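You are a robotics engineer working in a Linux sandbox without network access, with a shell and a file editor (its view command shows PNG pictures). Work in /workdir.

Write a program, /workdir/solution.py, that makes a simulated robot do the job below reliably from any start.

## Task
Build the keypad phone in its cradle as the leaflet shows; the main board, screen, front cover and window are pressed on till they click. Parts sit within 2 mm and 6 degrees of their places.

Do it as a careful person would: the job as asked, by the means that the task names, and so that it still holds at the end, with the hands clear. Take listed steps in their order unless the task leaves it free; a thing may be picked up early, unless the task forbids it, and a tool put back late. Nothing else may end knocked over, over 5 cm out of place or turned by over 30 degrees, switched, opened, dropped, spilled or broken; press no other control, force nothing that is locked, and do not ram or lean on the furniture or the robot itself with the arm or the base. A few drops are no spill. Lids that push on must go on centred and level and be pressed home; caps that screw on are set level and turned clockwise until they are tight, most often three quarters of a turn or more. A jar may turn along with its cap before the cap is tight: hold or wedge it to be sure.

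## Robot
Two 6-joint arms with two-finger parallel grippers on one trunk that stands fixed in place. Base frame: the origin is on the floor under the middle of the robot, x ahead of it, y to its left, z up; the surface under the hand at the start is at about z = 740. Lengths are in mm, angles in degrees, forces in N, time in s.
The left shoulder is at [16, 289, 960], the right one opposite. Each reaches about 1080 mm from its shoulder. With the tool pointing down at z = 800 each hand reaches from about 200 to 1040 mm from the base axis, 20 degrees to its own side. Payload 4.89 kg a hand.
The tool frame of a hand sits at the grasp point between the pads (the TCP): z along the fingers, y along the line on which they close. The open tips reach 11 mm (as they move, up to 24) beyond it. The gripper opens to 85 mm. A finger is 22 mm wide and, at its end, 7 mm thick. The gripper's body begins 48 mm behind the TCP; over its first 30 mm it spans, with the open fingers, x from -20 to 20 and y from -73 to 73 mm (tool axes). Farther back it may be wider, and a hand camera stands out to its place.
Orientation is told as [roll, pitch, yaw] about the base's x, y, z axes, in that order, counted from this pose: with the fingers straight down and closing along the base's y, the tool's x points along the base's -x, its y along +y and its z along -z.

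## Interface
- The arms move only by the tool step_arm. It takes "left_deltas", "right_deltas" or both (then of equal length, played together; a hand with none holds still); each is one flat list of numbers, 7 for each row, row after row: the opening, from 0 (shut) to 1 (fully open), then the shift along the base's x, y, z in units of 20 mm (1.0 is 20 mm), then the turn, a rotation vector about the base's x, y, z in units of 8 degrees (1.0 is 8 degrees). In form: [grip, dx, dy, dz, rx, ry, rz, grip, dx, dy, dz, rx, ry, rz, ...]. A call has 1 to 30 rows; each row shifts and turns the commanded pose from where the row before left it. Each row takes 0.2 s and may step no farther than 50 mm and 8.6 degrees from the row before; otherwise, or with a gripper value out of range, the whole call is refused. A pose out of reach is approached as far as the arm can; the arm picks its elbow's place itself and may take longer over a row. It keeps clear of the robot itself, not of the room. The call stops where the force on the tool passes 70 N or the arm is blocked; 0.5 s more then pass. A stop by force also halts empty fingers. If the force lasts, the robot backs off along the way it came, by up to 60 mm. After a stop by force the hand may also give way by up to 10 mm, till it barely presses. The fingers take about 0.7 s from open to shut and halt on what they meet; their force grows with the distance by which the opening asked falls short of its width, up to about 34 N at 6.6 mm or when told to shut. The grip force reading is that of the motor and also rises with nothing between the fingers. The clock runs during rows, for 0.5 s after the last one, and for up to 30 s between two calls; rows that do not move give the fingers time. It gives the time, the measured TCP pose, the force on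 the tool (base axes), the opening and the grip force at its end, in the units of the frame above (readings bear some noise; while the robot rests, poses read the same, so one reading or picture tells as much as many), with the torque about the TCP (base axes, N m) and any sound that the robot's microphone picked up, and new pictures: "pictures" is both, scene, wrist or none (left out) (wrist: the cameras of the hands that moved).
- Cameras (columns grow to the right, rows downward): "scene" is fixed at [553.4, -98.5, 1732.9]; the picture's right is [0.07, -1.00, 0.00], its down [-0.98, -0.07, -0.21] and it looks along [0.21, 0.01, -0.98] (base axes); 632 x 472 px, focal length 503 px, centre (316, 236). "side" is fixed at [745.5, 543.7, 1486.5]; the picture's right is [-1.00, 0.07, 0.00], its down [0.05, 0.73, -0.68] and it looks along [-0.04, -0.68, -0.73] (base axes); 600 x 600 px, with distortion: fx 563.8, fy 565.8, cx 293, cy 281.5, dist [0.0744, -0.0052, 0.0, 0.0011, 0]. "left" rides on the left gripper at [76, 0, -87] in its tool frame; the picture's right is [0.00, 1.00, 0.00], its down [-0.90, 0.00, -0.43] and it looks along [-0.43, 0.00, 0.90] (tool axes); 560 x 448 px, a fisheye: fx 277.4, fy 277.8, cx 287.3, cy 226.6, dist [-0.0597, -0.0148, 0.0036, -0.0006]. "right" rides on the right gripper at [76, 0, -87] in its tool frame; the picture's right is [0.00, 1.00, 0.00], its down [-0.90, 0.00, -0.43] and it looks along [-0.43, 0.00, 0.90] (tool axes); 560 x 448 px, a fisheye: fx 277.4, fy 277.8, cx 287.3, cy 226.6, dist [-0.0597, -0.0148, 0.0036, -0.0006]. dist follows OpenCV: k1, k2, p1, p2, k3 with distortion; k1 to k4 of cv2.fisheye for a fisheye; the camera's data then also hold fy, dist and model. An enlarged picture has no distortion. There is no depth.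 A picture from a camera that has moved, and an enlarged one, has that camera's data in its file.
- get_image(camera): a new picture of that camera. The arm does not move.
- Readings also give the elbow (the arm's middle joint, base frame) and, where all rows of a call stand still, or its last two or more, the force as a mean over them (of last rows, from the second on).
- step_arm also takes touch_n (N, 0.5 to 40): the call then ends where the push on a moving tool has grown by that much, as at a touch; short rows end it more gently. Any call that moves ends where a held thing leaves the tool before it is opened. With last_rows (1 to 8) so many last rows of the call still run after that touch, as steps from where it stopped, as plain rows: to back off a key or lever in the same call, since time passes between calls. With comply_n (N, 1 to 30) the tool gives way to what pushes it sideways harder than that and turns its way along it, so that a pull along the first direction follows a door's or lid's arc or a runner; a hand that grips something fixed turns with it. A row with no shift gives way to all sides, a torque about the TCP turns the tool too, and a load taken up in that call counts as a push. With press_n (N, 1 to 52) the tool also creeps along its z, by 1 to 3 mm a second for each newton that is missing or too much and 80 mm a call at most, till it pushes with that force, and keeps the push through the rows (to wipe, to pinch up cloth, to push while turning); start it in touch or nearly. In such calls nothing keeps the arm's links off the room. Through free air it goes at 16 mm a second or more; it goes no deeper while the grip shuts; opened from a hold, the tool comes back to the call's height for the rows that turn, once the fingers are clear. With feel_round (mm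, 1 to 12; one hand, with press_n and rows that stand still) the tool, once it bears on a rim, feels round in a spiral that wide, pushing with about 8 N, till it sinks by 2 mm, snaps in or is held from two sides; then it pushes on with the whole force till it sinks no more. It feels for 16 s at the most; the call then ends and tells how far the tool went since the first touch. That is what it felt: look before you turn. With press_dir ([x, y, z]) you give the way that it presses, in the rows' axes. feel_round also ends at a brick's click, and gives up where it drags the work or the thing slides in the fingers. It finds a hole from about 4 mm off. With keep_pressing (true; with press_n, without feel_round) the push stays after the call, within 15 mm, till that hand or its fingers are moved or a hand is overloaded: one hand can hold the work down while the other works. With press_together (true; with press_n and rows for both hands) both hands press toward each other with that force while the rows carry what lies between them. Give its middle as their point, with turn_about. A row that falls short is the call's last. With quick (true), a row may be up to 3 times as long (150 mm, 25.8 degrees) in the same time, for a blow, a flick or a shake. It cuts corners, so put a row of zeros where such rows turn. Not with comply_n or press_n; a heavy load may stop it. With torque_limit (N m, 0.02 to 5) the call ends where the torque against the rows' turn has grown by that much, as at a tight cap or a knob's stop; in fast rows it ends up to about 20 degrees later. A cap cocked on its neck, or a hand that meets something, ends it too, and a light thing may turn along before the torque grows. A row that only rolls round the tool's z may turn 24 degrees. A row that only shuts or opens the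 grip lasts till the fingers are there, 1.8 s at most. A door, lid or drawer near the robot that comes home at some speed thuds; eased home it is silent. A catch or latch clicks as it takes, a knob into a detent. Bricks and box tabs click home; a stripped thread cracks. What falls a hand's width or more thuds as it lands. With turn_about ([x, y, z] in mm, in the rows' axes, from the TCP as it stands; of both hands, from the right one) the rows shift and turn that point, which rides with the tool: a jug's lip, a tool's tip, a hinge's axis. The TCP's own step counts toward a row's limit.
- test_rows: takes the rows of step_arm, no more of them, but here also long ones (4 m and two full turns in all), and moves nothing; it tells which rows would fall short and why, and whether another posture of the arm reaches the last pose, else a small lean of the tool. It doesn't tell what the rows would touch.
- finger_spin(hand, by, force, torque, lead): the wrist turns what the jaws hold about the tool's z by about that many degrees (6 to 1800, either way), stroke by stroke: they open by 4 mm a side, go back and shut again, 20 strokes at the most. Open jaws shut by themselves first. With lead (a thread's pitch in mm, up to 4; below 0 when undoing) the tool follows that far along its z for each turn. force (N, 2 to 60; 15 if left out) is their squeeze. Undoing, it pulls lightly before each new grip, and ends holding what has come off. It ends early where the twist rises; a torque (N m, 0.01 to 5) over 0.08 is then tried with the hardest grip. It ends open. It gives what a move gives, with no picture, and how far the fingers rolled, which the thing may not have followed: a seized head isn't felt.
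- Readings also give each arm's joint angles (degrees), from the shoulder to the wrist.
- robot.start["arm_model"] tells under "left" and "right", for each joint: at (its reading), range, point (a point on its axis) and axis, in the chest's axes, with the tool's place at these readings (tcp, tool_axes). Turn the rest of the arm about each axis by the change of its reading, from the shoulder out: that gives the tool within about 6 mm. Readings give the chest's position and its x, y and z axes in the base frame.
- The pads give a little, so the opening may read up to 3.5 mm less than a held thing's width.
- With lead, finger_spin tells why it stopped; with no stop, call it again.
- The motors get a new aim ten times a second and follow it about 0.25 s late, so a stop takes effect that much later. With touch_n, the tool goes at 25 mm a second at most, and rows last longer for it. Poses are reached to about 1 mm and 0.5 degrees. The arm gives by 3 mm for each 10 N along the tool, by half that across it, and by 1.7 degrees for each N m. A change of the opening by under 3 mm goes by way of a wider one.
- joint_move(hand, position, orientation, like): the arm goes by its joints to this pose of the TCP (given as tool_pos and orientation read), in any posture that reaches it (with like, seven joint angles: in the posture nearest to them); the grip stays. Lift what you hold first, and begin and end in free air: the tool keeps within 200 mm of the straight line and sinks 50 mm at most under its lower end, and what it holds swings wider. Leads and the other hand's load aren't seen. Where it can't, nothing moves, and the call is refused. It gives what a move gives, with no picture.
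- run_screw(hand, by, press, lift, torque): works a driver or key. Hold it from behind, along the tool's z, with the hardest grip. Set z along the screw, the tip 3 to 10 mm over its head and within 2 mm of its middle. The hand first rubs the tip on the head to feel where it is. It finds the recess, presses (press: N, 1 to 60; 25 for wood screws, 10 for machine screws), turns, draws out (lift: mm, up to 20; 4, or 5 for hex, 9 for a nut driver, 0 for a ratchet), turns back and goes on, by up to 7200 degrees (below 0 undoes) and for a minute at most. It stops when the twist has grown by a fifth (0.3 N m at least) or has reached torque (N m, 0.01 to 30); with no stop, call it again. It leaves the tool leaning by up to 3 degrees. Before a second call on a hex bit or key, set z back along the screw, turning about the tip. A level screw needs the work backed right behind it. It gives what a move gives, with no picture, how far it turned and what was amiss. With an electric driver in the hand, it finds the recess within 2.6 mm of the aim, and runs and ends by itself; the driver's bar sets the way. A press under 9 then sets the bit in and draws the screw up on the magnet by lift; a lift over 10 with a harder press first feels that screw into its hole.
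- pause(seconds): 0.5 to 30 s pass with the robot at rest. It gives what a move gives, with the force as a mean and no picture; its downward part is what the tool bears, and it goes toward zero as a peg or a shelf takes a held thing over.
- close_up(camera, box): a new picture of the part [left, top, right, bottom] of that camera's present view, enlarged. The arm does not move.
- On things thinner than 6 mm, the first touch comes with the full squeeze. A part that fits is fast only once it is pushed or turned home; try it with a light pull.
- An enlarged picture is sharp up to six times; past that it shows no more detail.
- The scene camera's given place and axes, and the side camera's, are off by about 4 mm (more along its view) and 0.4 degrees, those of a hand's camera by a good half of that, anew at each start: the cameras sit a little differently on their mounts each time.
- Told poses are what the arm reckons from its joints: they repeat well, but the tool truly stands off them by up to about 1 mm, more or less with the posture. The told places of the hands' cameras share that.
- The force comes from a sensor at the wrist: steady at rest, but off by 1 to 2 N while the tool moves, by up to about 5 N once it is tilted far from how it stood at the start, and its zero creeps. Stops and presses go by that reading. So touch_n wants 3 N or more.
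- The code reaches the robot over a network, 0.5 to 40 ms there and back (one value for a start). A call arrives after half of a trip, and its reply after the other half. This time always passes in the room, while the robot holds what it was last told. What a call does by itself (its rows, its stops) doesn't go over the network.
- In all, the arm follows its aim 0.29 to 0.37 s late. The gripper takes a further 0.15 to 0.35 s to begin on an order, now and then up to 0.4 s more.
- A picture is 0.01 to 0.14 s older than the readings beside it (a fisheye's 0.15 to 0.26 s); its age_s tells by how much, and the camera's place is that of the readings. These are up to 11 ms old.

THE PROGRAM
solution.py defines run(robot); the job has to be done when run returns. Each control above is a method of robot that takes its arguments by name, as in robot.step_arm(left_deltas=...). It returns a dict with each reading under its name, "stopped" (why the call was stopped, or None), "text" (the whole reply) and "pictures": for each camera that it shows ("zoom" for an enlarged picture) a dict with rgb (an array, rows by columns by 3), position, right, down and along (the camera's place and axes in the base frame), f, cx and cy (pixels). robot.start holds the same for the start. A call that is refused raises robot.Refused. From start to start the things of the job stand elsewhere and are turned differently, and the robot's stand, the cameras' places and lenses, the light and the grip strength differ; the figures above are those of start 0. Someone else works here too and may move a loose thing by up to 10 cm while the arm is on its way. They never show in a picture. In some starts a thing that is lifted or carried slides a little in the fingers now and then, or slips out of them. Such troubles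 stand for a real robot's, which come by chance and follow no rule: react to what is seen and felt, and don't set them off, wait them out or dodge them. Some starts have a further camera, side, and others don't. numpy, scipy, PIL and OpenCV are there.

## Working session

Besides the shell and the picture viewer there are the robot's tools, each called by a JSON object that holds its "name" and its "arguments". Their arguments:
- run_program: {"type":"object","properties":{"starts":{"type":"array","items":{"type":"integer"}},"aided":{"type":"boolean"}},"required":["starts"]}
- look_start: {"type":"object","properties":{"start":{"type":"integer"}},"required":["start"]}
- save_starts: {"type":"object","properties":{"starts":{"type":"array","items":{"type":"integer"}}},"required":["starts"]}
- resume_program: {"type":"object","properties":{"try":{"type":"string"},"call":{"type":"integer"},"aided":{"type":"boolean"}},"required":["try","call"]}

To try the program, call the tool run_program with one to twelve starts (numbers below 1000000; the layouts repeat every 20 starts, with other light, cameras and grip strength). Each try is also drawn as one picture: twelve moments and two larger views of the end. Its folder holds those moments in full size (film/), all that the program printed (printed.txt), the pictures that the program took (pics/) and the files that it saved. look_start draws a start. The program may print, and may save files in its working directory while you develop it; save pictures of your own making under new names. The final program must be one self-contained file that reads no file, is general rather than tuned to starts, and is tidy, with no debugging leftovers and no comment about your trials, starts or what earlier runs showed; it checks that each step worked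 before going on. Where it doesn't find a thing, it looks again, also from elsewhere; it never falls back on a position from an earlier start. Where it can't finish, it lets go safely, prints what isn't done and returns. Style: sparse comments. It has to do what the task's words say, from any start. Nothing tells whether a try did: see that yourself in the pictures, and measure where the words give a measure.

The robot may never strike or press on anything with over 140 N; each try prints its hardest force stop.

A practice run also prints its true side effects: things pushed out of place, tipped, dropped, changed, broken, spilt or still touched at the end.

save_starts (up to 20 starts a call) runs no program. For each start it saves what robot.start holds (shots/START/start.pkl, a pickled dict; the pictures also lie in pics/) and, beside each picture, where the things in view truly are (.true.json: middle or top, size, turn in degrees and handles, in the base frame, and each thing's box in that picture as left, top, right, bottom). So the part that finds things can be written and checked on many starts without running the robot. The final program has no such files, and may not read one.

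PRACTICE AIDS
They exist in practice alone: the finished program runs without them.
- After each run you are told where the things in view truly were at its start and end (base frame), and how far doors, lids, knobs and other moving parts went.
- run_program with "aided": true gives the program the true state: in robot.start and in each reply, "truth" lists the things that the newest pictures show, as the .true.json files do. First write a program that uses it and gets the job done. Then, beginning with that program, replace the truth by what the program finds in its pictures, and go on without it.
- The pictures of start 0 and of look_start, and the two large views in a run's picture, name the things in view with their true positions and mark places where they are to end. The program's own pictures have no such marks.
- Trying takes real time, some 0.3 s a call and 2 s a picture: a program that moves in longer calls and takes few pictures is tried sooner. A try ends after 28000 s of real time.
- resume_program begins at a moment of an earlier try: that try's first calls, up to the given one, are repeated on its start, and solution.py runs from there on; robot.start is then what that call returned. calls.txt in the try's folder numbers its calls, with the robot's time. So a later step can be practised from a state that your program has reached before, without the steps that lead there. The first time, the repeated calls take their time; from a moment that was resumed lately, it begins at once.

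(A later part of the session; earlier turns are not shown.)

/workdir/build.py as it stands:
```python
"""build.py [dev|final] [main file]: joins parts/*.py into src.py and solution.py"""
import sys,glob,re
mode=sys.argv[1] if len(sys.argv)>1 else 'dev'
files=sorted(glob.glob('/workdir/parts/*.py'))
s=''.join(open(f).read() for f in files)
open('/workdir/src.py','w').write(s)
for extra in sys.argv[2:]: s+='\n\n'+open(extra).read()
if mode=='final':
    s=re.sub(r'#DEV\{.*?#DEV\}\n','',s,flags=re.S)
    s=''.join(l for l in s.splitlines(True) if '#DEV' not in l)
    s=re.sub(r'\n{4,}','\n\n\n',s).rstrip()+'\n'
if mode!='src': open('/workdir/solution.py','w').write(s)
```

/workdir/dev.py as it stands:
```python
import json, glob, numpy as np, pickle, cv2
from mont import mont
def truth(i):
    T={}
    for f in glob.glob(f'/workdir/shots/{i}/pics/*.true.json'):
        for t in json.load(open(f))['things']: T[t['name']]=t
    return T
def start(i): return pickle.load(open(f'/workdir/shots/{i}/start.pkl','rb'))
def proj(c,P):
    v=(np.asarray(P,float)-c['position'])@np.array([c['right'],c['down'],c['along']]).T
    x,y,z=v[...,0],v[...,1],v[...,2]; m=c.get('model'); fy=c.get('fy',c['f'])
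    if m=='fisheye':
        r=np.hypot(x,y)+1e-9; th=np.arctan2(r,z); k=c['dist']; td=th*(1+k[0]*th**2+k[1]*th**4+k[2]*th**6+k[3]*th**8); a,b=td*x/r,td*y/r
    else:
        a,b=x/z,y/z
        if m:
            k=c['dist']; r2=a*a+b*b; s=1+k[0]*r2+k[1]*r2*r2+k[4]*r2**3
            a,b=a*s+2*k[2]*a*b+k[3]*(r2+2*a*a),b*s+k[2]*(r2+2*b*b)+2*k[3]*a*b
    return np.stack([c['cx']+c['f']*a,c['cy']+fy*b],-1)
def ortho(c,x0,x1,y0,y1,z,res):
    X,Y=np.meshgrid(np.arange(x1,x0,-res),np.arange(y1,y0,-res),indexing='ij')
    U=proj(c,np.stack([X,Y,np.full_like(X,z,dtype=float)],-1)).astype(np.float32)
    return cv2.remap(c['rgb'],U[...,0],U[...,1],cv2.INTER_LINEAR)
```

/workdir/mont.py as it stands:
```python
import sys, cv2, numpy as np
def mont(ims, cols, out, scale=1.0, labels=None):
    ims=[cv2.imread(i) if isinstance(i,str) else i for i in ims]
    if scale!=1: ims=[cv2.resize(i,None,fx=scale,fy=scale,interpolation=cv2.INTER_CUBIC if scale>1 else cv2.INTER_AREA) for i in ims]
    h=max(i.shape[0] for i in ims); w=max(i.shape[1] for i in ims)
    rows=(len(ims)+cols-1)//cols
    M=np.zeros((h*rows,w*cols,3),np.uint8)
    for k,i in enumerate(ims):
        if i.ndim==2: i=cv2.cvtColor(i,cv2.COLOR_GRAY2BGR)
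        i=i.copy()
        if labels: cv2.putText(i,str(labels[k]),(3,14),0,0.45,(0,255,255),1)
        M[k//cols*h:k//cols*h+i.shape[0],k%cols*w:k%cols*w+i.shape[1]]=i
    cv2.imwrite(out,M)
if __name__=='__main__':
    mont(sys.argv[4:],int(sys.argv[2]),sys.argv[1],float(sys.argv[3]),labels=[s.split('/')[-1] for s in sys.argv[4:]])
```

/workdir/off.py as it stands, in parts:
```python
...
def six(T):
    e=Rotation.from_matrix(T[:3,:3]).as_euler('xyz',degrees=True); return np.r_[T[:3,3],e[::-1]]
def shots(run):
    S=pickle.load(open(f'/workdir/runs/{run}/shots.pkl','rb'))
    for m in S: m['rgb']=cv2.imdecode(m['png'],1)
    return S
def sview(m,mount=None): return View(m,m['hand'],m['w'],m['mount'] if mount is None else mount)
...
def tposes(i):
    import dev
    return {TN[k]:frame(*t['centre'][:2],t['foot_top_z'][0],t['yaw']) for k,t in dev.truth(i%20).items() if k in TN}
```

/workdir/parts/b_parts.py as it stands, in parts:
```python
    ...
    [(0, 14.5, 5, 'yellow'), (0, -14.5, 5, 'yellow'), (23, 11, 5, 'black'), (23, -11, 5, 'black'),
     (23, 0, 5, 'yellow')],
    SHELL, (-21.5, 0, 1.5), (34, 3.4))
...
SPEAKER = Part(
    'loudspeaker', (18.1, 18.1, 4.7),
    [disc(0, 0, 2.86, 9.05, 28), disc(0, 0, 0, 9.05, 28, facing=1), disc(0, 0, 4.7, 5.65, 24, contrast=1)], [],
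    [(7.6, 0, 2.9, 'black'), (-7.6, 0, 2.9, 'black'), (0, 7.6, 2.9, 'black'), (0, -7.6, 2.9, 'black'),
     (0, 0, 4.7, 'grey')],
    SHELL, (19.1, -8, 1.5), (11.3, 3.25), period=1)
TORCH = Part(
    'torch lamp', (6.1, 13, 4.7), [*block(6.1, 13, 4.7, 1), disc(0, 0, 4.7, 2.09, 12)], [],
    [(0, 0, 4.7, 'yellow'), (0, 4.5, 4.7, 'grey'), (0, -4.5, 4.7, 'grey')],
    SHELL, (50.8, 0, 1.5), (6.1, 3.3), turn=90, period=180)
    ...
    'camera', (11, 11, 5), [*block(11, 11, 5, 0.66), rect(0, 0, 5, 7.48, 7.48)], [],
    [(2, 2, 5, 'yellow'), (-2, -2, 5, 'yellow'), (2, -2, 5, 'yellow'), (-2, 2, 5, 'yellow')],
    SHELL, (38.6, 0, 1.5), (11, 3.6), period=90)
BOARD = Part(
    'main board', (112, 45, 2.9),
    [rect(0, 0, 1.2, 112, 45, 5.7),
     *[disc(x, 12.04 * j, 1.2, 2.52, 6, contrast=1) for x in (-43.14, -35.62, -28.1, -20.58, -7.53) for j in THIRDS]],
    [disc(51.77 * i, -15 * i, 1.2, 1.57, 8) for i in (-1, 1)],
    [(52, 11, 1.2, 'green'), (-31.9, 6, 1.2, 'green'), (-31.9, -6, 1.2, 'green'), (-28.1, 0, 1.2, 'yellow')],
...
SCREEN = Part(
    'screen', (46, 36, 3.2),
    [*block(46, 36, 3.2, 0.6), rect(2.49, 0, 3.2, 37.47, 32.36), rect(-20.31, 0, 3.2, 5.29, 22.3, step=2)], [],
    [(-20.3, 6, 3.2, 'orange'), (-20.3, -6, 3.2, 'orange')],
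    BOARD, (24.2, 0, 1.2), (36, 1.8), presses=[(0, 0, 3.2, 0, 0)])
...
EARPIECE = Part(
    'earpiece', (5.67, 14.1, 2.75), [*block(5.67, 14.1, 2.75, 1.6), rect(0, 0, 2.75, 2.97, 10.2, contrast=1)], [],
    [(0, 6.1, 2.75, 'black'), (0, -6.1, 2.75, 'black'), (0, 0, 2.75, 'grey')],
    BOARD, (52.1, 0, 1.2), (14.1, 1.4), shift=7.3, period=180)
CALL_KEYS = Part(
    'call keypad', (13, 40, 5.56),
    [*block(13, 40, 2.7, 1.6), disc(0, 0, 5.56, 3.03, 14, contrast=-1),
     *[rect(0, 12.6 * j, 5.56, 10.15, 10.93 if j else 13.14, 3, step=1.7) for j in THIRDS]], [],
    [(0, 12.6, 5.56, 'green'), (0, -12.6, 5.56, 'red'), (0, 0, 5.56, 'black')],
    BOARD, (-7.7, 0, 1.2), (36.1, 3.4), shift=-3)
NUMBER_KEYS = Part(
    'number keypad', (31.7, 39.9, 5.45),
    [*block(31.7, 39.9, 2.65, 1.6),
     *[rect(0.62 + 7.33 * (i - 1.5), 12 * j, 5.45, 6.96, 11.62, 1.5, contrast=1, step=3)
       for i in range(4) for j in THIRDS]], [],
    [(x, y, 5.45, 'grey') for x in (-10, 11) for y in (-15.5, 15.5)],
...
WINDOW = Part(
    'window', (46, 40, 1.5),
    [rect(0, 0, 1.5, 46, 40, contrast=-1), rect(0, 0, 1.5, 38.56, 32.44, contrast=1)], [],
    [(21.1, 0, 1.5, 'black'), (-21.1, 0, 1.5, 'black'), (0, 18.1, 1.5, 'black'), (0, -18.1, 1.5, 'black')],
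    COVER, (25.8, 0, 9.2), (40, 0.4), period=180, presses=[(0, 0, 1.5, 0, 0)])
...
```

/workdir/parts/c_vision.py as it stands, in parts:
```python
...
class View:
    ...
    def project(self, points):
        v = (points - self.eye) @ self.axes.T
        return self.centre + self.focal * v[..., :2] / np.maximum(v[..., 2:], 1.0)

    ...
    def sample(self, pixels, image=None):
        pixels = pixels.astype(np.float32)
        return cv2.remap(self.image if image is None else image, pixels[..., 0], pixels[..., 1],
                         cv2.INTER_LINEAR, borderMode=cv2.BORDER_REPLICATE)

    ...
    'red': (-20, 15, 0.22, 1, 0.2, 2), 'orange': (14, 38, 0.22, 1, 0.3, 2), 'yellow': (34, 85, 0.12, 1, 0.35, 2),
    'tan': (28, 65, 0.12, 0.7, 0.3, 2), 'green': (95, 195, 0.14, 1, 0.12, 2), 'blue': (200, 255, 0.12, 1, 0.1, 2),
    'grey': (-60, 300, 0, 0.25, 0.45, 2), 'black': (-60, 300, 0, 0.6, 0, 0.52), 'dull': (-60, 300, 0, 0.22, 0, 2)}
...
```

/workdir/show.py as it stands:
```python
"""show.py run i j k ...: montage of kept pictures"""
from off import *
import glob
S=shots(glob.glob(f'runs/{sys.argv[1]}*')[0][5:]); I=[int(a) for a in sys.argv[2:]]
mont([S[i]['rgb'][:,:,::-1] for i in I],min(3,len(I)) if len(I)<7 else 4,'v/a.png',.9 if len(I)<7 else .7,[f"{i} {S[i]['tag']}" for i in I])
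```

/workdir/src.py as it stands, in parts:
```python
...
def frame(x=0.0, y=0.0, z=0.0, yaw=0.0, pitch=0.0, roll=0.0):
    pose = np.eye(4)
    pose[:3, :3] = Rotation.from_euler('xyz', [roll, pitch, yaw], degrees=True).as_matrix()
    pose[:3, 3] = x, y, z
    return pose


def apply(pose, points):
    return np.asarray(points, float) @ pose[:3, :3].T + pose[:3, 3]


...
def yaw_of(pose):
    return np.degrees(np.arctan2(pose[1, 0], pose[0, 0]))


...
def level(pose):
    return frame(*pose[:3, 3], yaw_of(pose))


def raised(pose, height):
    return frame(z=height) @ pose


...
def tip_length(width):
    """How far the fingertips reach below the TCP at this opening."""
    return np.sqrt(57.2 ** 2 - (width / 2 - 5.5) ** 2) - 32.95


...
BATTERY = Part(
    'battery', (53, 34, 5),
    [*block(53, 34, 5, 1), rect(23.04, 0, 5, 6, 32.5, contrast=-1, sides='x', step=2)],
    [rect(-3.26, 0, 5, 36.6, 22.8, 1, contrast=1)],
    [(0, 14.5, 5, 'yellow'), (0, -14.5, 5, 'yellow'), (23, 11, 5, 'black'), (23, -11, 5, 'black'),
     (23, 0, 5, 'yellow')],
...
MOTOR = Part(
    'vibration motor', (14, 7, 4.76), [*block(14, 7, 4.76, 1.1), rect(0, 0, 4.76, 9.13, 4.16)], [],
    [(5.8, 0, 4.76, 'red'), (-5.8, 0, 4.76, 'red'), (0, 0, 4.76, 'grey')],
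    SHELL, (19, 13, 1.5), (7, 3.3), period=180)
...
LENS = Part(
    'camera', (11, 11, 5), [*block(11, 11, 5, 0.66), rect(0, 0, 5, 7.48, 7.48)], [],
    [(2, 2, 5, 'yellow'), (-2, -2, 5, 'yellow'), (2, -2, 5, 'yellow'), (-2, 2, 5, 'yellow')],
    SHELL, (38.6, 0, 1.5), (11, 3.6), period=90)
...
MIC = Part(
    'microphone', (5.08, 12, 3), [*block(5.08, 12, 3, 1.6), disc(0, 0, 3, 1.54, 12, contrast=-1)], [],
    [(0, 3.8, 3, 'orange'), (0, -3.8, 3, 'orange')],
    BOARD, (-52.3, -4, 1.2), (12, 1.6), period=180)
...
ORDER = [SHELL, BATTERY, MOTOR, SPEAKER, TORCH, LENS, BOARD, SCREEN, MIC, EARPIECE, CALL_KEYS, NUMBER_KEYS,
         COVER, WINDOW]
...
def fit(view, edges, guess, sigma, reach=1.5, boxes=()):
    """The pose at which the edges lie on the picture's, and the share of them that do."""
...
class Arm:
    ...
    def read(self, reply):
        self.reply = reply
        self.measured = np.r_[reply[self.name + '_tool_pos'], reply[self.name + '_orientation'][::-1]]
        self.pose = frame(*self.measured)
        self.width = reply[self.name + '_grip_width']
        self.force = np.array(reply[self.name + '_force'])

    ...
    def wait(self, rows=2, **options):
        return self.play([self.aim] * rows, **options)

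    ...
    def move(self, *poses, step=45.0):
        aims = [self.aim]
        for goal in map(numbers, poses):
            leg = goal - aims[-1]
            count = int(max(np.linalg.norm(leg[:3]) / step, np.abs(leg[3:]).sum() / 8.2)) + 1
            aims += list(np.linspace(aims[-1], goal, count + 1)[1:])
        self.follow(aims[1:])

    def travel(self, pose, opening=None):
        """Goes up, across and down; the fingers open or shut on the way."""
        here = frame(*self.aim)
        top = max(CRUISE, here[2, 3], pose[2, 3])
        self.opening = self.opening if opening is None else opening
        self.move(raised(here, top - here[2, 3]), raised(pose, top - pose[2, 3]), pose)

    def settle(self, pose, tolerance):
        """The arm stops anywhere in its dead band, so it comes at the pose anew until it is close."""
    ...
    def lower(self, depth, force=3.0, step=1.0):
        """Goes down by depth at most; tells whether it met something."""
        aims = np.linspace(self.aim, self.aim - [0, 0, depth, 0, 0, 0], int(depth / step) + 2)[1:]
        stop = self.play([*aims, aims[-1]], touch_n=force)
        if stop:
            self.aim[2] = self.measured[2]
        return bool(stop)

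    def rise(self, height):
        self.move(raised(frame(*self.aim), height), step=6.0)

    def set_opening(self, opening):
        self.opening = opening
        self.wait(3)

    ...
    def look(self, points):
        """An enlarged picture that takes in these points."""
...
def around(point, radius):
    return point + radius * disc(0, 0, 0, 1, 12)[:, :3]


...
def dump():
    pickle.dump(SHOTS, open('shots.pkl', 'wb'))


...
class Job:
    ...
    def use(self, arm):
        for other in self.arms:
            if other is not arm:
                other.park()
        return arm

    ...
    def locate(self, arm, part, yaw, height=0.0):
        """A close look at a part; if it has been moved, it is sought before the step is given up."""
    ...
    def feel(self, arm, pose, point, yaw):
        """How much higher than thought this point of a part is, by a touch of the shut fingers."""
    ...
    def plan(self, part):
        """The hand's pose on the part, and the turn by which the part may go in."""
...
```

View /workdir/start0/pics/000_side.png

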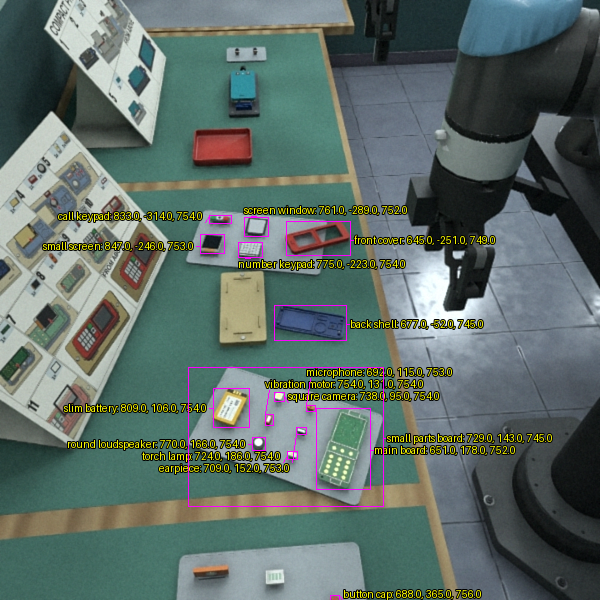

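```bash
cd /workdir && python3 - <<'E'
from off import *
import dev
for k,t in dev.truth(3).items(): print(k, {a:b for a,b in t.items() if a not in ('name','box')})
E
ls runs/017_start3; cat > x_grip.py <<'E'
def run(robot):
    job = Job(robot)
    T = TRUTH
    for p in ORDER:
        job.places[p] = frame(*T[p.name])
    arm = job.arms[0]
    arm.mount = np.array([1.96, -1.02, -1.04, 0, -0.01, -0.26])
    job.use(arm)
    try:
        b = job.places[BATTERY]
        spot_ = apply(b, (0, 0, 0))
        for o in (0, 7, 14, 24, 34, 45, 50, 60):
            arm.travel(frame(500, 200, 740 + 8 + tip_length(o), 0), o)
            arm.wait(3)
            arm.lower(14)
            print('mat', o, arm.width, round(arm.tip_height, 2), arm.force)
            arm.rise(8)
        for part in (BATTERY, LENS, MOTOR, MIC):
            hold, turn = job.plan(part) if 0 else (frame(part.shift, 0, 0, part.turn + 180), 0)
            width = part.grip[0]
            view = job.locate(arm, part, yaw_of(job.places[part] @ hold))
            pose = job.places[part]
            excess = job.feel(arm, pose, part.feel, yaw_of(pose @ hold))
            sight = pose[:3, 3] - view.eye
            pose = frame(*sight * excess / sight[2]) @ pose
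            pose, share = fit(view, part.edges, pose, (2, 2, 0.002, 3, 0.01, 0.01))
            for depth in (3.0, 2.5, 2.0, 1.6, 1.2, 0.8):
                if depth > part.size[2] - 0.3: continue
                goal = raised(level(pose) @ hold, part.size[2] - depth + tip_length(width))
                arm.opening = width + 7
                arm.move(raised(frame(*arm.aim), 2), raised(goal, 6), step=10)
                arm.wait(2)
                arm.move(goal, step=3)
                arm.settle(goal, (2, 2, 0.12, 2, 2, 2))
                out = []
                for sq in (-3, 0.5, 4):
                    arm.set_opening(width - sq)
                    out.append((sq, arm.width, arm.reply['left_grasp_force'], round(arm.measured[2] - goal[2, 3], 2), arm.force[2]))
                print(part.name, depth, *out)
                if depth in (3.0, 1.6): arm.look(around(pose[:3, 3], part.radius + 8))
                arm.set_opening(width + 7)
                arm.rise(8)
    except Trouble as t:
        print(t)
    dump()
E
python3 - <<'E'
from off import *
T={p.name:[round(float(v),1) for v in six(P)[:4]] for p,P in tposes(3).items()}
s=open('/workdir/x_grip.py').read()
open('/workdir/x_grip3.py','w').write('TRUTH='+repr(T)+'\n'+s)
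E
python3 build.py dev x_grip3.py
```

```text
back shell {'centre': [584.0, 42.0, 745.0], 'size': [118.0, 50.0, 11.0], 'yaw': -39.0, 'tilt': 0, 'foot_top_z': [740.0, 751.0]}
slim battery {'centre': [723.0, 245.0, 754.0], 'size': [53.0, 34.0, 5.0], 'yaw': -97.0, 'tilt': 0, 'foot_top_z': [751.0, 756.0]}
round loudspeaker {'centre': [669.0, 290.0, 754.0], 'size': [18.0, 18.0, 5.0], 'yaw': -97.0, 'tilt': 0, 'foot_top_z': [751.0, 756.0]}
vibration motor {'centre': [664.0, 252.0, 754.0], 'size': [14.0, 7.0, 5.0], 'yaw': -97.0, 'tilt': 0, 'foot_top_z': [751.0, 756.0]}
square camera {'centre': [659.0, 212.0, 754.0], 'size': [11.0, 11.0, 5.0], 'yaw': -97.0, 'tilt': 0, 'foot_top_z': [751.0, 756.0]}
torch lamp {'centre': [619.0, 296.0, 754.0], 'size': [6.0, 13.0, 5.0], 'yaw': -97.0, 'tilt': 0, 'foot_top_z': [751.0, 756.0]}
earpiece {'centre': [614.0, 258.0, 753.0], 'size': [6.0, 14.0, 3.0], 'yaw': -97.0, 'tilt': 0, 'foot_top_z': [751.0, 754.0]}
microphone {'centre': [609.0, 218.0, 753.0], 'size': [5.0, 12.0, 3.0], 'yaw': -97.0, 'tilt': 0, 'foot_top_z': [751.0, 754.0]}
number keypad {'centre': [668.0, -177.0, 754.0], 'size': [32.0, 40.0, 6.0], 'yaw': -106.0, 'tilt': 0, 'foot_top_z': [751.0, 757.0]}
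call keypad {'centre': [719.0, -273.0, 754.0], 'size': [13.0, 40.0, 6.0], 'yaw': -106.0, 'tilt': 0, 'foot_top_z': [751.0, 757.0]}
main board {'centre': [552.0, 266.0, 752.0], 'size': [112.0, 45.0, 3.0], 'yaw': -97.0, 'tilt': 0, 'foot_top_z': [751.0, 754.0]}
small screen {'centre': [738.0, -206.0, 753.0], 'size': [46.0, 36.0, 3.0], 'yaw': -106.0, 'tilt': 0, 'foot_top_z': [751.0, 754.0]}
front cover {'centre': [579.0, -189.0, 749.0], 'size': [118.0, 50.0, 10.0], 'yaw': -106.0, 'tilt': 0, 'foot_top_z': [744.0, 754.0]}
screen window {'centre': [649.0, -243.0, 752.0], 'size': [46.0, 40.0, 2.0], 'yaw': -106.0, 'tilt': 0, 'foot_top_z': [751.0, 752.0]}
fascia parts board {'centre': [649.0, -209.0, 745.0], 'size': [150.0, 250.0, 11.0], 'yaw': -106.0, 'tilt': 0, 'foot_top_z': [740.0, 751.0]}
charge display {'centre': [655.0, 435.0, 754.0], 'size': [14.0, 21.0, 5.0], 'yaw': -90.0, 'tilt': 0, 'foot_top_z': [751.0, 756.0]}
calls.txt
film
film.png
log.txt
pics
printed.txt
shots.pkl
solution.py
```

{"name": "run_program", "arguments": {"starts": [3]}}

```text
start 3: the program ran to its end; ended at 147 s after 96 calls; force stops 0; side effects: none; picture: runs/019_start3/film.png
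truly, at the start (base frame, mm): back shell middle [584.0, 42.0, 745.0], turned -39.0 degrees; slim battery middle [723.0, 245.0, 754.0], turned -97.0 degrees; round loudspeaker middle [669.0, 290.0, 754.0], turned -97.0 degrees; vibration motor middle [664.0, 252.0, 754.0], turned -97.0 degrees; square camera middle [659.0, 212.0, 754.0], turned -97.0 degrees; torch lamp middle [619.0, 296.0, 754.0], turned -97.0 degrees; earpiece middle [614.0, 258.0, 753.0], turned -97.0 degrees; microphone middle [609.0, 218.0, 753.0], turned -97.0 degrees; number keypad middle [668.0, -177.0, 754.0], turned -106.0 degrees; call keypad middle [719.0, -273.0, 754.0], turned -106.0 degrees; main board middle [552.0, 266.0, 752.0], turned -97.0 degrees; small screen middle [738.0, -206.0, 753.0], turned -106.0 degrees; front cover middle [579.0, -189.0, 749.0], turned -106.0 degrees; screen window middle [649.0, -243.0, 752.0], turned -106.0 degrees; fascia parts board middle [649.0, -209.0, 745.0], turned -106.0 degrees; charge display middle [655.0, 435.0, 754.0], turned -90.0 degrees
truly, at the end (base frame, mm): back shell middle [584.0, 42.0, 745.0], turned -39.0 degrees; slim battery middle [727.0, 245.0, 754.0], turned -99.0 degrees; round loudspeaker middle [669.0, 290.0, 754.0], turned -97.0 degrees; vibration motor middle [664.0, 252.0, 754.0], turned -97.0 degrees; square camera middle [659.0, 212.0, 754.0], turned -97.0 degrees; torch lamp middle [619.0, 296.0, 754.0], turned -97.0 degrees; earpiece middle [614.0, 258.0, 753.0], turned -97.0 degrees; microphone middle [609.0, 218.0, 753.0], turned -97.0 degrees; number keypad middle [668.0, -177.0, 754.0], turned -106.0 degrees; call keypad middle [719.0, -273.0, 754.0], turned -106.0 degrees; main board middle [552.0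, 266.0, 752.0], turned -97.0 degrees; small screen middle [738.0, -206.0, 753.0], turned -106.0 degrees; front cover middle [579.0, -189.0, 749.0], turned -106.0 degrees; screen window middle [649.0, -243.0, 752.0], turned -106.0 degrees; small parts board middle [636.0, 255.0, 745.0], turned -97.0 degrees; charge display middle [655.0, 435.0, 754.0], turned -90.0 degrees
mat 0 0.0 743.72 [-0.5  0.2  0.8]
mat 7 8.1 743.77 [0.2 0.1 1. ]
mat 14 14.0 743.67 [-0.2  0.3  1.2]
mat 24 24.8 743.97 [-0.8 -0.2  1. ]
mat 34 34.8 743.9 [-0.1 -0.4  0.8]
mat 45 45.9 744.08 [ 0.2 -0.1  0.6]
mat 50 50.8 744.02 [-0.6  0.1  0.6]
mat 60 61.3 743.88 [-0.4  0.   0.7]
battery 3.0 (-3, 37.3, 0.1, np.float64(0.1), np.float64(0.3)) (0.5, 34.3, 0.1, np.float64(0.1), np.float64(0.2)) (4, 34.0, 10.4, np.float64(0.1), np.float64(0.5))
battery 2.5 (-3, 37.5, 0.1, np.float64(0.1), np.float64(0.7)) (0.5, 34.3, 0.1, np.float64(0.1), np.float64(0.6)) (4, 34.0, 11.2, np.float64(0.2), np.float64(0.7))
battery 2.0 (-3, 37.3, 0.1, np.float64(-0.1), np.float64(0.1)) (0.5, 34.3, 0.0, np.float64(-0.1), np.float64(-0.2)) (4, 34.0, 10.2, np.float64(0.0), np.float64(0.3))
battery 1.6 (-3, 37.5, 0.0, np.float64(0.1), np.float64(0.1)) (0.5, 34.3, 0.1, np.float64(0.1), np.float64(0.1)) (4, 30.5, 0.0, np.float64(0.2), np.float64(0.1))
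battery 1.2 (-3, 37.5, 0.0, np.float64(-0.1), np.float64(-0.1)) (0.5, 33.5, 0.2, np.float64(0.0), np.float64(-0.2)) (4, 30.5, 0.3, np.float64(0.1), np.float64(0.1))
battery 0.8 (-3, 37.5, 0.0, np.float64(0.1), np.float64(0.6)) (0.5, 33.5, 0.0, np.float64(0.2), np.float64(0.8)) (4, 30.8, 0.5, np.float64(0.8), np.float64(0.6))
the camera was not where it had been
```

```bash
cd /workdir && grep -e picture -e locate -e seek runs/019_start3/log.txt; sed -n '/#5[0-9] /,/#7[5-9] /p' runs/019_start3/log.txt | cut -c1-170 | tail -32; python3 show.py 019 0 1 2 3 4
```

```text
    [picture 0 locate battery box [202, 81, 376, 248] f 752.8]
  locate battery 0.91 [723.91 245.18 751.17 -96.95  -0.     0.  ] moved [-0.29  0.88  0.17  0.05]
    [picture 1 locate battery box [209, 184, 373, 325] f 864.9]
    [picture 2 locate battery box [209, 182, 372, 323] f 872.5]
    [picture 3 locate camera box [245, 124, 334, 210] f 1631.1]
  locate camera 0.0 [659. 212. 751. -97.   0.   0.] moved [ 0.  0.  0. -0.]
    [picture 4 seek camera box [185, 117, 391, 309] f 662.4]
  seek camera 0.88 [661.25 212.28 747.96 -98.88]
      #50 l t=79.9 n=2 at [724.  245.1 782.9  82.7   0.1   0.1] err [ 0.1 -0.1  0.4 -0.3  0.1  0.1] F [0.2 0.1 0.2] o=41.0 w=41.6 g=0.1   
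      #51 l t=81.5 n=5 at [723.8 245.3 776.6  82.7   0.1   0.1] err [-0.1  0.   0.1 -0.4  0.1  0.1] F [0.1 0.  0.3] o=41.0 w=41.6 g=0.1   
      #52 l t=83.3 n=3 at [723.8 245.3 776.6  83.2   0.1   0.1] err [-0.1  0.   0.1  0.2  0.1  0. ] F [0.2 0.3 0.7] o=37.0 w=37.5 g=0.1   
      #53 l t=84.5 n=3 at [723.8 245.3 776.6  83.2   0.1   0.1] err [-0.1  0.   0.1  0.2  0.1  0. ] F [0.2 0.  0.6] o=33.5 w=34.3 g=0.1   
      #54 l t=86.2 n=3 at [723.8 245.3 776.7  83.2   0.1   0.1] err [-0.1  0.   0.2  0.2  0.1  0. ] F [0.1 0.1 0.7] o=30.0 w=34.0 g=11.2   
      #55 l t=88.0 n=3 at [723.8 245.3 776.7  83.2   0.1   0.1] err [-0.1  0.   0.2  0.2  0.1  0. ] F [0.  0.1 0.3] o=41.0 w=41.6 g=0.1   
      #56 l t=89.4 n=4 at [723.9 245.3 784.1  83.2   0.1   0. ] err [ 0.   0.  -0.4  0.2  0.1 -0.1] F [-0.2  0.  -0.2] o=41.0 w=41.3 g=0.0   
      #57 l t=90.8 n=4 at [724.1 245.4 782.9  83.2   0.1   0.1] err [ 0.2  0.2 -0.1  0.2  0.1  0.1] F [ 0.   0.  -0.1] o=41.0 w=41.3 g=0.2   
      #58 l t=91.8 n=2 at [724.1 245.4 782.9  83.2   0.1   0. ] err [ 0.2  0.2 -0.1  0.1  0.1 -0.1] F [ 0.  -0.1 -0.2] o=41.0 w=41.3 g=0.2   
      #59 l t=93.2 n=4 at [723.6 245.4 776.5  83.2   0.1   0.1] err [-0.3  0.2 -0.5  0.1  0.1  0.1] F [ 0.1 -0.2  0.4] o=41.0 w=41.3 g=0.1   
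      #60 l t=95.2 n=7 at [723.6 245.4 776.9  83.2   0.1   0.1] err [-0.3  0.2 -0.1  0.1  0.1  0.1] F [-0.1  0.1  0.1] o=41.0 w=41.3 g=0.0   
      #61 l t=96.9 n=3 at [723.7 245.4 776.9  83.2   0.1   0.1] err [-0.1  0.2 -0.1  0.1  0.1  0.1] F [-0.2  0.1  0.1] o=37.0 w=37.3 g=0.1   
      #62 l t=98.1 n=3 at [723.6 245.4 776.9  83.2   0.1   0.1] err [-0.2  0.2 -0.1  0.1  0.1  0.1] F [ 0.   0.2 -0.2] o=33.5 w=34.3 g=0.0   
      #63 l t=99.3 n=3 at [723.7 245.4 777.   83.3   0.1   0.1] err [-0.1  0.2  0.   0.2  0.1  0.1] F [-0.1  0.3  0.3] o=30.0 w=34.0 g=10.2   
      #64 l t=100.9 n=3 at [723.7 245.4 777.   83.3   0.1   0.1] err [-0.1  0.2  0.   0.2  0.1  0.1] F [-0.3  0.   0. ] o=41.0 w=41.6 g=0.0   
      #65 l t=102.2 n=4 at [724.1 245.1 784.9  83.2   0.1   0.1] err [ 0.3 -0.1 -0.1  0.1  0.1  0.1] F [ 0.1  0.4 -0.1] o=41.0 w=41.6 g=0.0   
      #66 l t=103.6 n=4 at [724.  245.3 783.9  83.3   0.1   0.1] err [0.1 0.1 0.5 0.3 0.1 0.1] F [ 0.1  0.  -0.4] o=41.0 w=41.6 g=0.0   
      #67 l t=104.6 n=2 at [724.  245.3 784.   83.2   0.1   0.1] err [0.1 0.1 0.6 0.2 0.1 0.1] F [ 0.  -0.1 -0.2] o=41.0 w=41.6 g=0.2   
      #68 l t=106.2 n=5 at [724.  245.3 777.4  83.2   0.1   0.1] err [ 0.1  0.1 -0.   0.2  0.1  0.1] F [0.  0.1 0.2] o=41.0 w=41.6 g=0.1   
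      #69 l t=108.0 n=3 at [724.1 245.4 777.5  82.8   0.1   0.1] err [ 0.2  0.2  0.1 -0.3  0.   0.1] F [0.1 0.  0.1] o=37.0 w=37.5 g=0.0   
      #70 l t=109.2 n=3 at [724.1 245.4 777.5  82.8   0.1   0.1] err [ 0.2  0.2  0.1 -0.3  0.   0.1] F [-0.1 -0.1  0.1] o=33.5 w=34.3 g=0.1   
      #71 l t=111.0 n=3 at [724.2 245.4 777.6  82.8   0.1  -0.1] err [ 0.3  0.2  0.2 -0.3  0.  -0.1] F [-0.2  0.   0.1] o=30.0 w=30.5 g=0.0   
    [picture 2 locate battery box [209, 182, 372, 323] f 872.5]
      #73 l t=112.7 n=3 at [724.2 245.4 777.6  82.8   0.1  -0.1] err [ 0.3  0.2  0.2 -0.3  0.  -0.1] F [-0.4 -0.4  0. ] o=41.0 w=41.6 g=0.0   
      #74 l t=114.0 n=4 at [724.3 245.2 785.1  82.8   0.1  -0.1] err [ 0.4 -0.  -0.3 -0.3  0.  -0.1] F [-0.2  0.5 -0.7] o=41.0 w=41.6 g=0.2   
      #75 l t=115.4 n=4 at [723.3 245.2 783.8  82.8   0.1  -0.1] err [-0.7 -0.  -0.  -0.2  0.1 -0.1] F [-0.1 -0.2  0.1] o=41.0 w=41.6 g=0.2   
```

View /workdir/v/a.png

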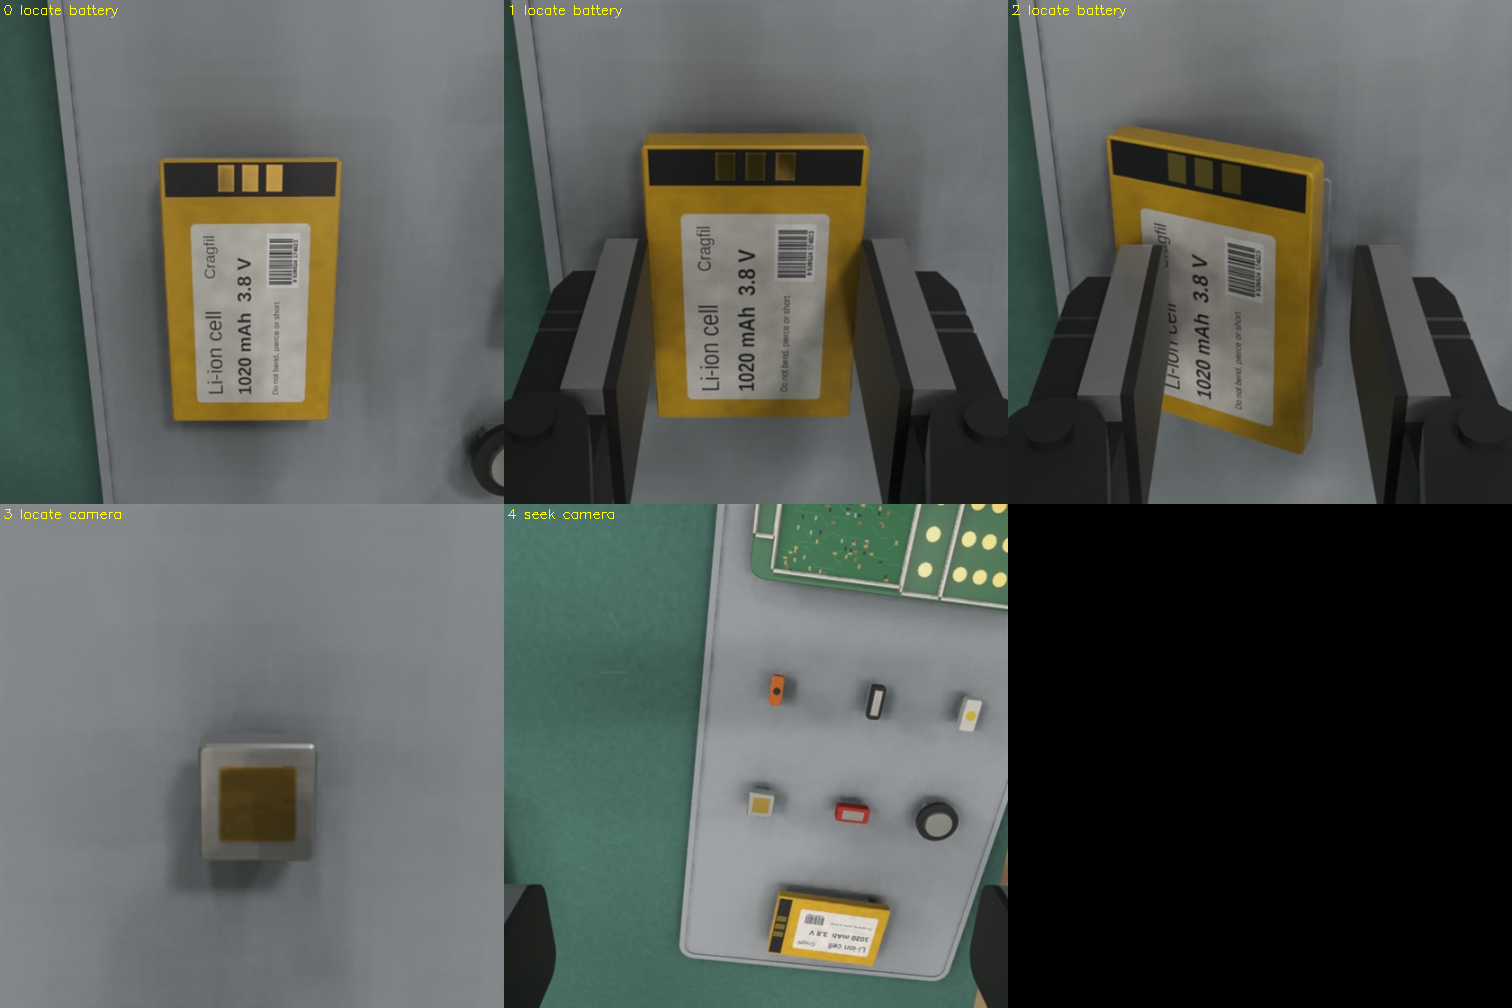

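```bash
cd /workdir && python3 - <<'E'
from off import *
S=shots('019_start3'); v=sview(S[3])
P=frame(659,212,751,-97)
pts=apply(P,[c[:3] for c in LENS.colours])
print(cv2.cvtColor(v.sample(v.project(pts)[None]) / 255, cv2.COLOR_RGB2HSV)[0])
E
sed -i "s/\[(2, 2, 5, 'yellow'), (-2, -2, 5, 'yellow'), (2, -2, 5, 'yellow'), (-2, 2, 5, 'yellow')\]/[(x, y, 5, 'gold') for x in (-2, 2) for y in (-2, 2)]/" parts/b_parts.py
python3 - <<'E'
s=open('/workdir/parts/c_vision.py').read()
s=s.replace("""    'tan': (28, 65, 0.12, 0.7, 0.3, 2), 'green'""","""    'gold': (25, 85, 0.12, 1, 0.1, 2), 'tan': (28, 65, 0.12, 0.7, 0.3, 2), 'green'""")
open('/workdir/parts/c_vision.py','w').write(s)
s=open('/workdir/parts/b_parts.py').read()
s=s.replace("(23, 0, 5, 'yellow')]","(23, 0, 5, 'gold')]")
open('/workdir/parts/b_parts.py','w').write(s)
E
cat > x_grip.py <<'E'
def run(robot):
    job = Job(robot)
    for p in ORDER:
        job.places[p] = frame(*TRUTH[p.name])
    job.arms[0].mount = np.array([1.96, -1.02, -1.04, 0, -0.01, -0.26])
    job.arms[1].mount = np.array([1.91, -3.33, -0.11, 0, 0.51, 0.23])
    for k, parts in ((0, (LENS, MOTOR, SPEAKER, TORCH, MIC, EARPIECE, BOARD)), (1, (SCREEN, CALL_KEYS, NUMBER_KEYS, WINDOW))):
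        arm = job.use(job.arms[k])
        for part in parts:
          try:
            hold = frame(0, 0, 0, part.turn + (180 if k == 0 and not part.turn else 0))
            width = part.grip[0]
            view = job.locate(arm, part, yaw_of(job.places[part] @ hold))
            pose = job.places[part]
            excess = job.feel(arm, pose, part.feel, yaw_of(pose @ hold))
            sight = pose[:3, 3] - view.eye
            pose = frame(*sight * excess / sight[2]) @ pose
            pose, share = fit(view, part.edges, pose, (2, 2, 0.002, 0.02 if part.period < 5 else 3, 0.01, 0.01))
            out = []
            for depth in (2.4, 2.0, 1.7, 1.4, 1.1, 0.8):
                goal = raised(level(pose) @ hold, part.feel[2] - depth + tip_length(width))
                arm.opening = width + 9
                arm.move(raised(frame(*arm.aim), 2), raised(goal, 6), step=10)
                arm.move(goal, step=3)
                arm.settle(goal, (2, 2, 0.1, 2, 2, 2))
                arm.set_opening(width - 3)
                g = arm.reply[arm.name + '_grasp_force']
                out.append(f'{depth}: {arm.width} {g} |')
                if depth == 2.4 or g < 3: arm.look(around(pose[:3, 3], part.radius + 8))
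                arm.set_opening(width + 9)
                arm.rise(8)
                if g < 3: break
            print(part.name, round(pose[2, 3], 2), *out)
          except Trouble as t:
            print(t)
    dump()
E
cat > mkx.py <<'E'
import sys
from off import *
T={p.name:[round(float(v),1) for v in six(P)[:4]] for p,P in tposes(int(sys.argv[2])).items()}
open('/workdir/x_tmp.py','w').write('TRUTH='+repr(T)+'\n'+open(sys.argv[1]).read())
E
python3 mkx.py x_grip.py 3; python3 build.py dev x_tmp.py
```

```text
[[41.22  0.67  0.3 ]
 [42.73  0.68  0.23]
 [41.43  0.66  0.28]
 [42.07  0.66  0.26]]
```

{"name": "run_program", "arguments": {"starts": [3]}}

```text
start 3: the program ran to its end; ended at 502 s after 304 calls; force stops 0; side effects: none; picture: runs/020_start3/film.png
truly, at the start (base frame, mm): back shell middle [584.0, 42.0, 745.0], turned -39.0 degrees; slim battery middle [723.0, 245.0, 754.0], turned -97.0 degrees; round loudspeaker middle [669.0, 290.0, 754.0], turned -97.0 degrees; vibration motor middle [664.0, 252.0, 754.0], turned -97.0 degrees; square camera middle [659.0, 212.0, 754.0], turned -97.0 degrees; torch lamp middle [619.0, 296.0, 754.0], turned -97.0 degrees; earpiece middle [614.0, 258.0, 753.0], turned -97.0 degrees; microphone middle [609.0, 218.0, 753.0], turned -97.0 degrees; number keypad middle [668.0, -177.0, 754.0], turned -106.0 degrees; call keypad middle [719.0, -273.0, 754.0], turned -106.0 degrees; main board middle [552.0, 266.0, 752.0], turned -97.0 degrees; small screen middle [738.0, -206.0, 753.0], turned -106.0 degrees; front cover middle [579.0, -189.0, 749.0], turned -106.0 degrees; screen window middle [649.0, -243.0, 752.0], turned -106.0 degrees; fascia parts board middle [649.0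, -209.0, 745.0], turned -106.0 degrees; charge display middle [655.0, 435.0, 754.0], turned -90.0 degrees
truly, at the end (base frame, mm): back shell middle [584.0, 42.0, 745.0], turned -39.0 degrees; slim battery middle [723.0, 245.0, 754.0], turned -97.0 degrees; round loudspeaker middle [669.0, 290.0, 754.0], turned -97.0 degrees; vibration motor middle [679.0, 250.0, 747.0], turned -94.0 degrees; square camera middle [661.0, 212.0, 754.0], turned -97.0 degrees; torch lamp middle [618.0, 289.0, 747.0], turned 77.0 degrees; earpiece middle [615.0, 258.0, 753.0], turned -97.0 degrees; number keypad middle [667.0, -177.0, 754.0], turned -106.0 degrees; call keypad middle [718.0, -273.0, 754.0], turned -106.0 degrees; main board middle [552.0, 266.0, 752.0], turned -97.0 degrees; small screen middle [739.0, -206.0, 753.0], turned -106.0 degrees; front cover middle [579.0, -189.0, 749.0], turned -106.0 degrees; screen window middle [651.0, -243.0, 752.0], turned -106.0 degrees; fascia parts board middle [649.0, -209.0, 745.0], turned -106.0 degrees; red scrap tray middle [730.0, -465.0, 750.0], turned -90.0 degrees; button cap middle [588.0, 465.0, 756.0], turned -90.0 degrees
camera 750.92 2.4: 10.8 8.9 | 2.0: 11.1 14.8 | 1.7: 8.1 0.9 |
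vibration motor 751.06 2.4: 7.3 7.9 | 2.0: 4.1 0.0 |
loudspeaker 751.22 2.4: 8.9 2.6 |
torch lamp 751.02 2.4: 5.9 30.7 | 2.0: 4.1 0.0 |
microphone 751.12 2.4: 11.9 10.1 | 2.0: 11.9 8.0 | 1.7: 9.7 0.8 |
earpiece 751.47 2.4: 14.0 9.5 | 2.0: 11.9 1.2 |
main board 750.81 2.4: 44.8 5.6 | 2.0: 44.0 3.2 | 1.7: 44.0 3.3 | 1.4: 42.9 0.1 |
screen 750.22 2.4: 35.9 5.6 | 2.0: 35.9 5.1 | 1.7: 35.9 6.5 | 1.4: 33.5 1.1 |
call keypad 750.56 2.4: 31.6 1.3 |
number keypad 750.47 2.4: 35.9 9.4 | 2.0: 32.1 2.4 |
window 750.12 2.4: 40.0 7.1 | 2.0: 37.5 0.1 |
```

```bash
cd /workdir && python3 - <<'E'
from off import *
S=shots('020_start3')
I=[i for i,m in enumerate(S) if i>0 and S[i-1]['tag']==m['tag']]
print(I)
mont([S[i]['rgb'][:,:,::-1] for i in I],5,'v/a.png',.62,[f"{i} {S[i]['tag']} {S[i]['w']}" for i in I])
E
```

```text
[1, 2, 4, 5, 7, 9, 10, 12, 13, 15, 16, 18, 19, 21, 22, 24, 26, 27, 29, 30]
```

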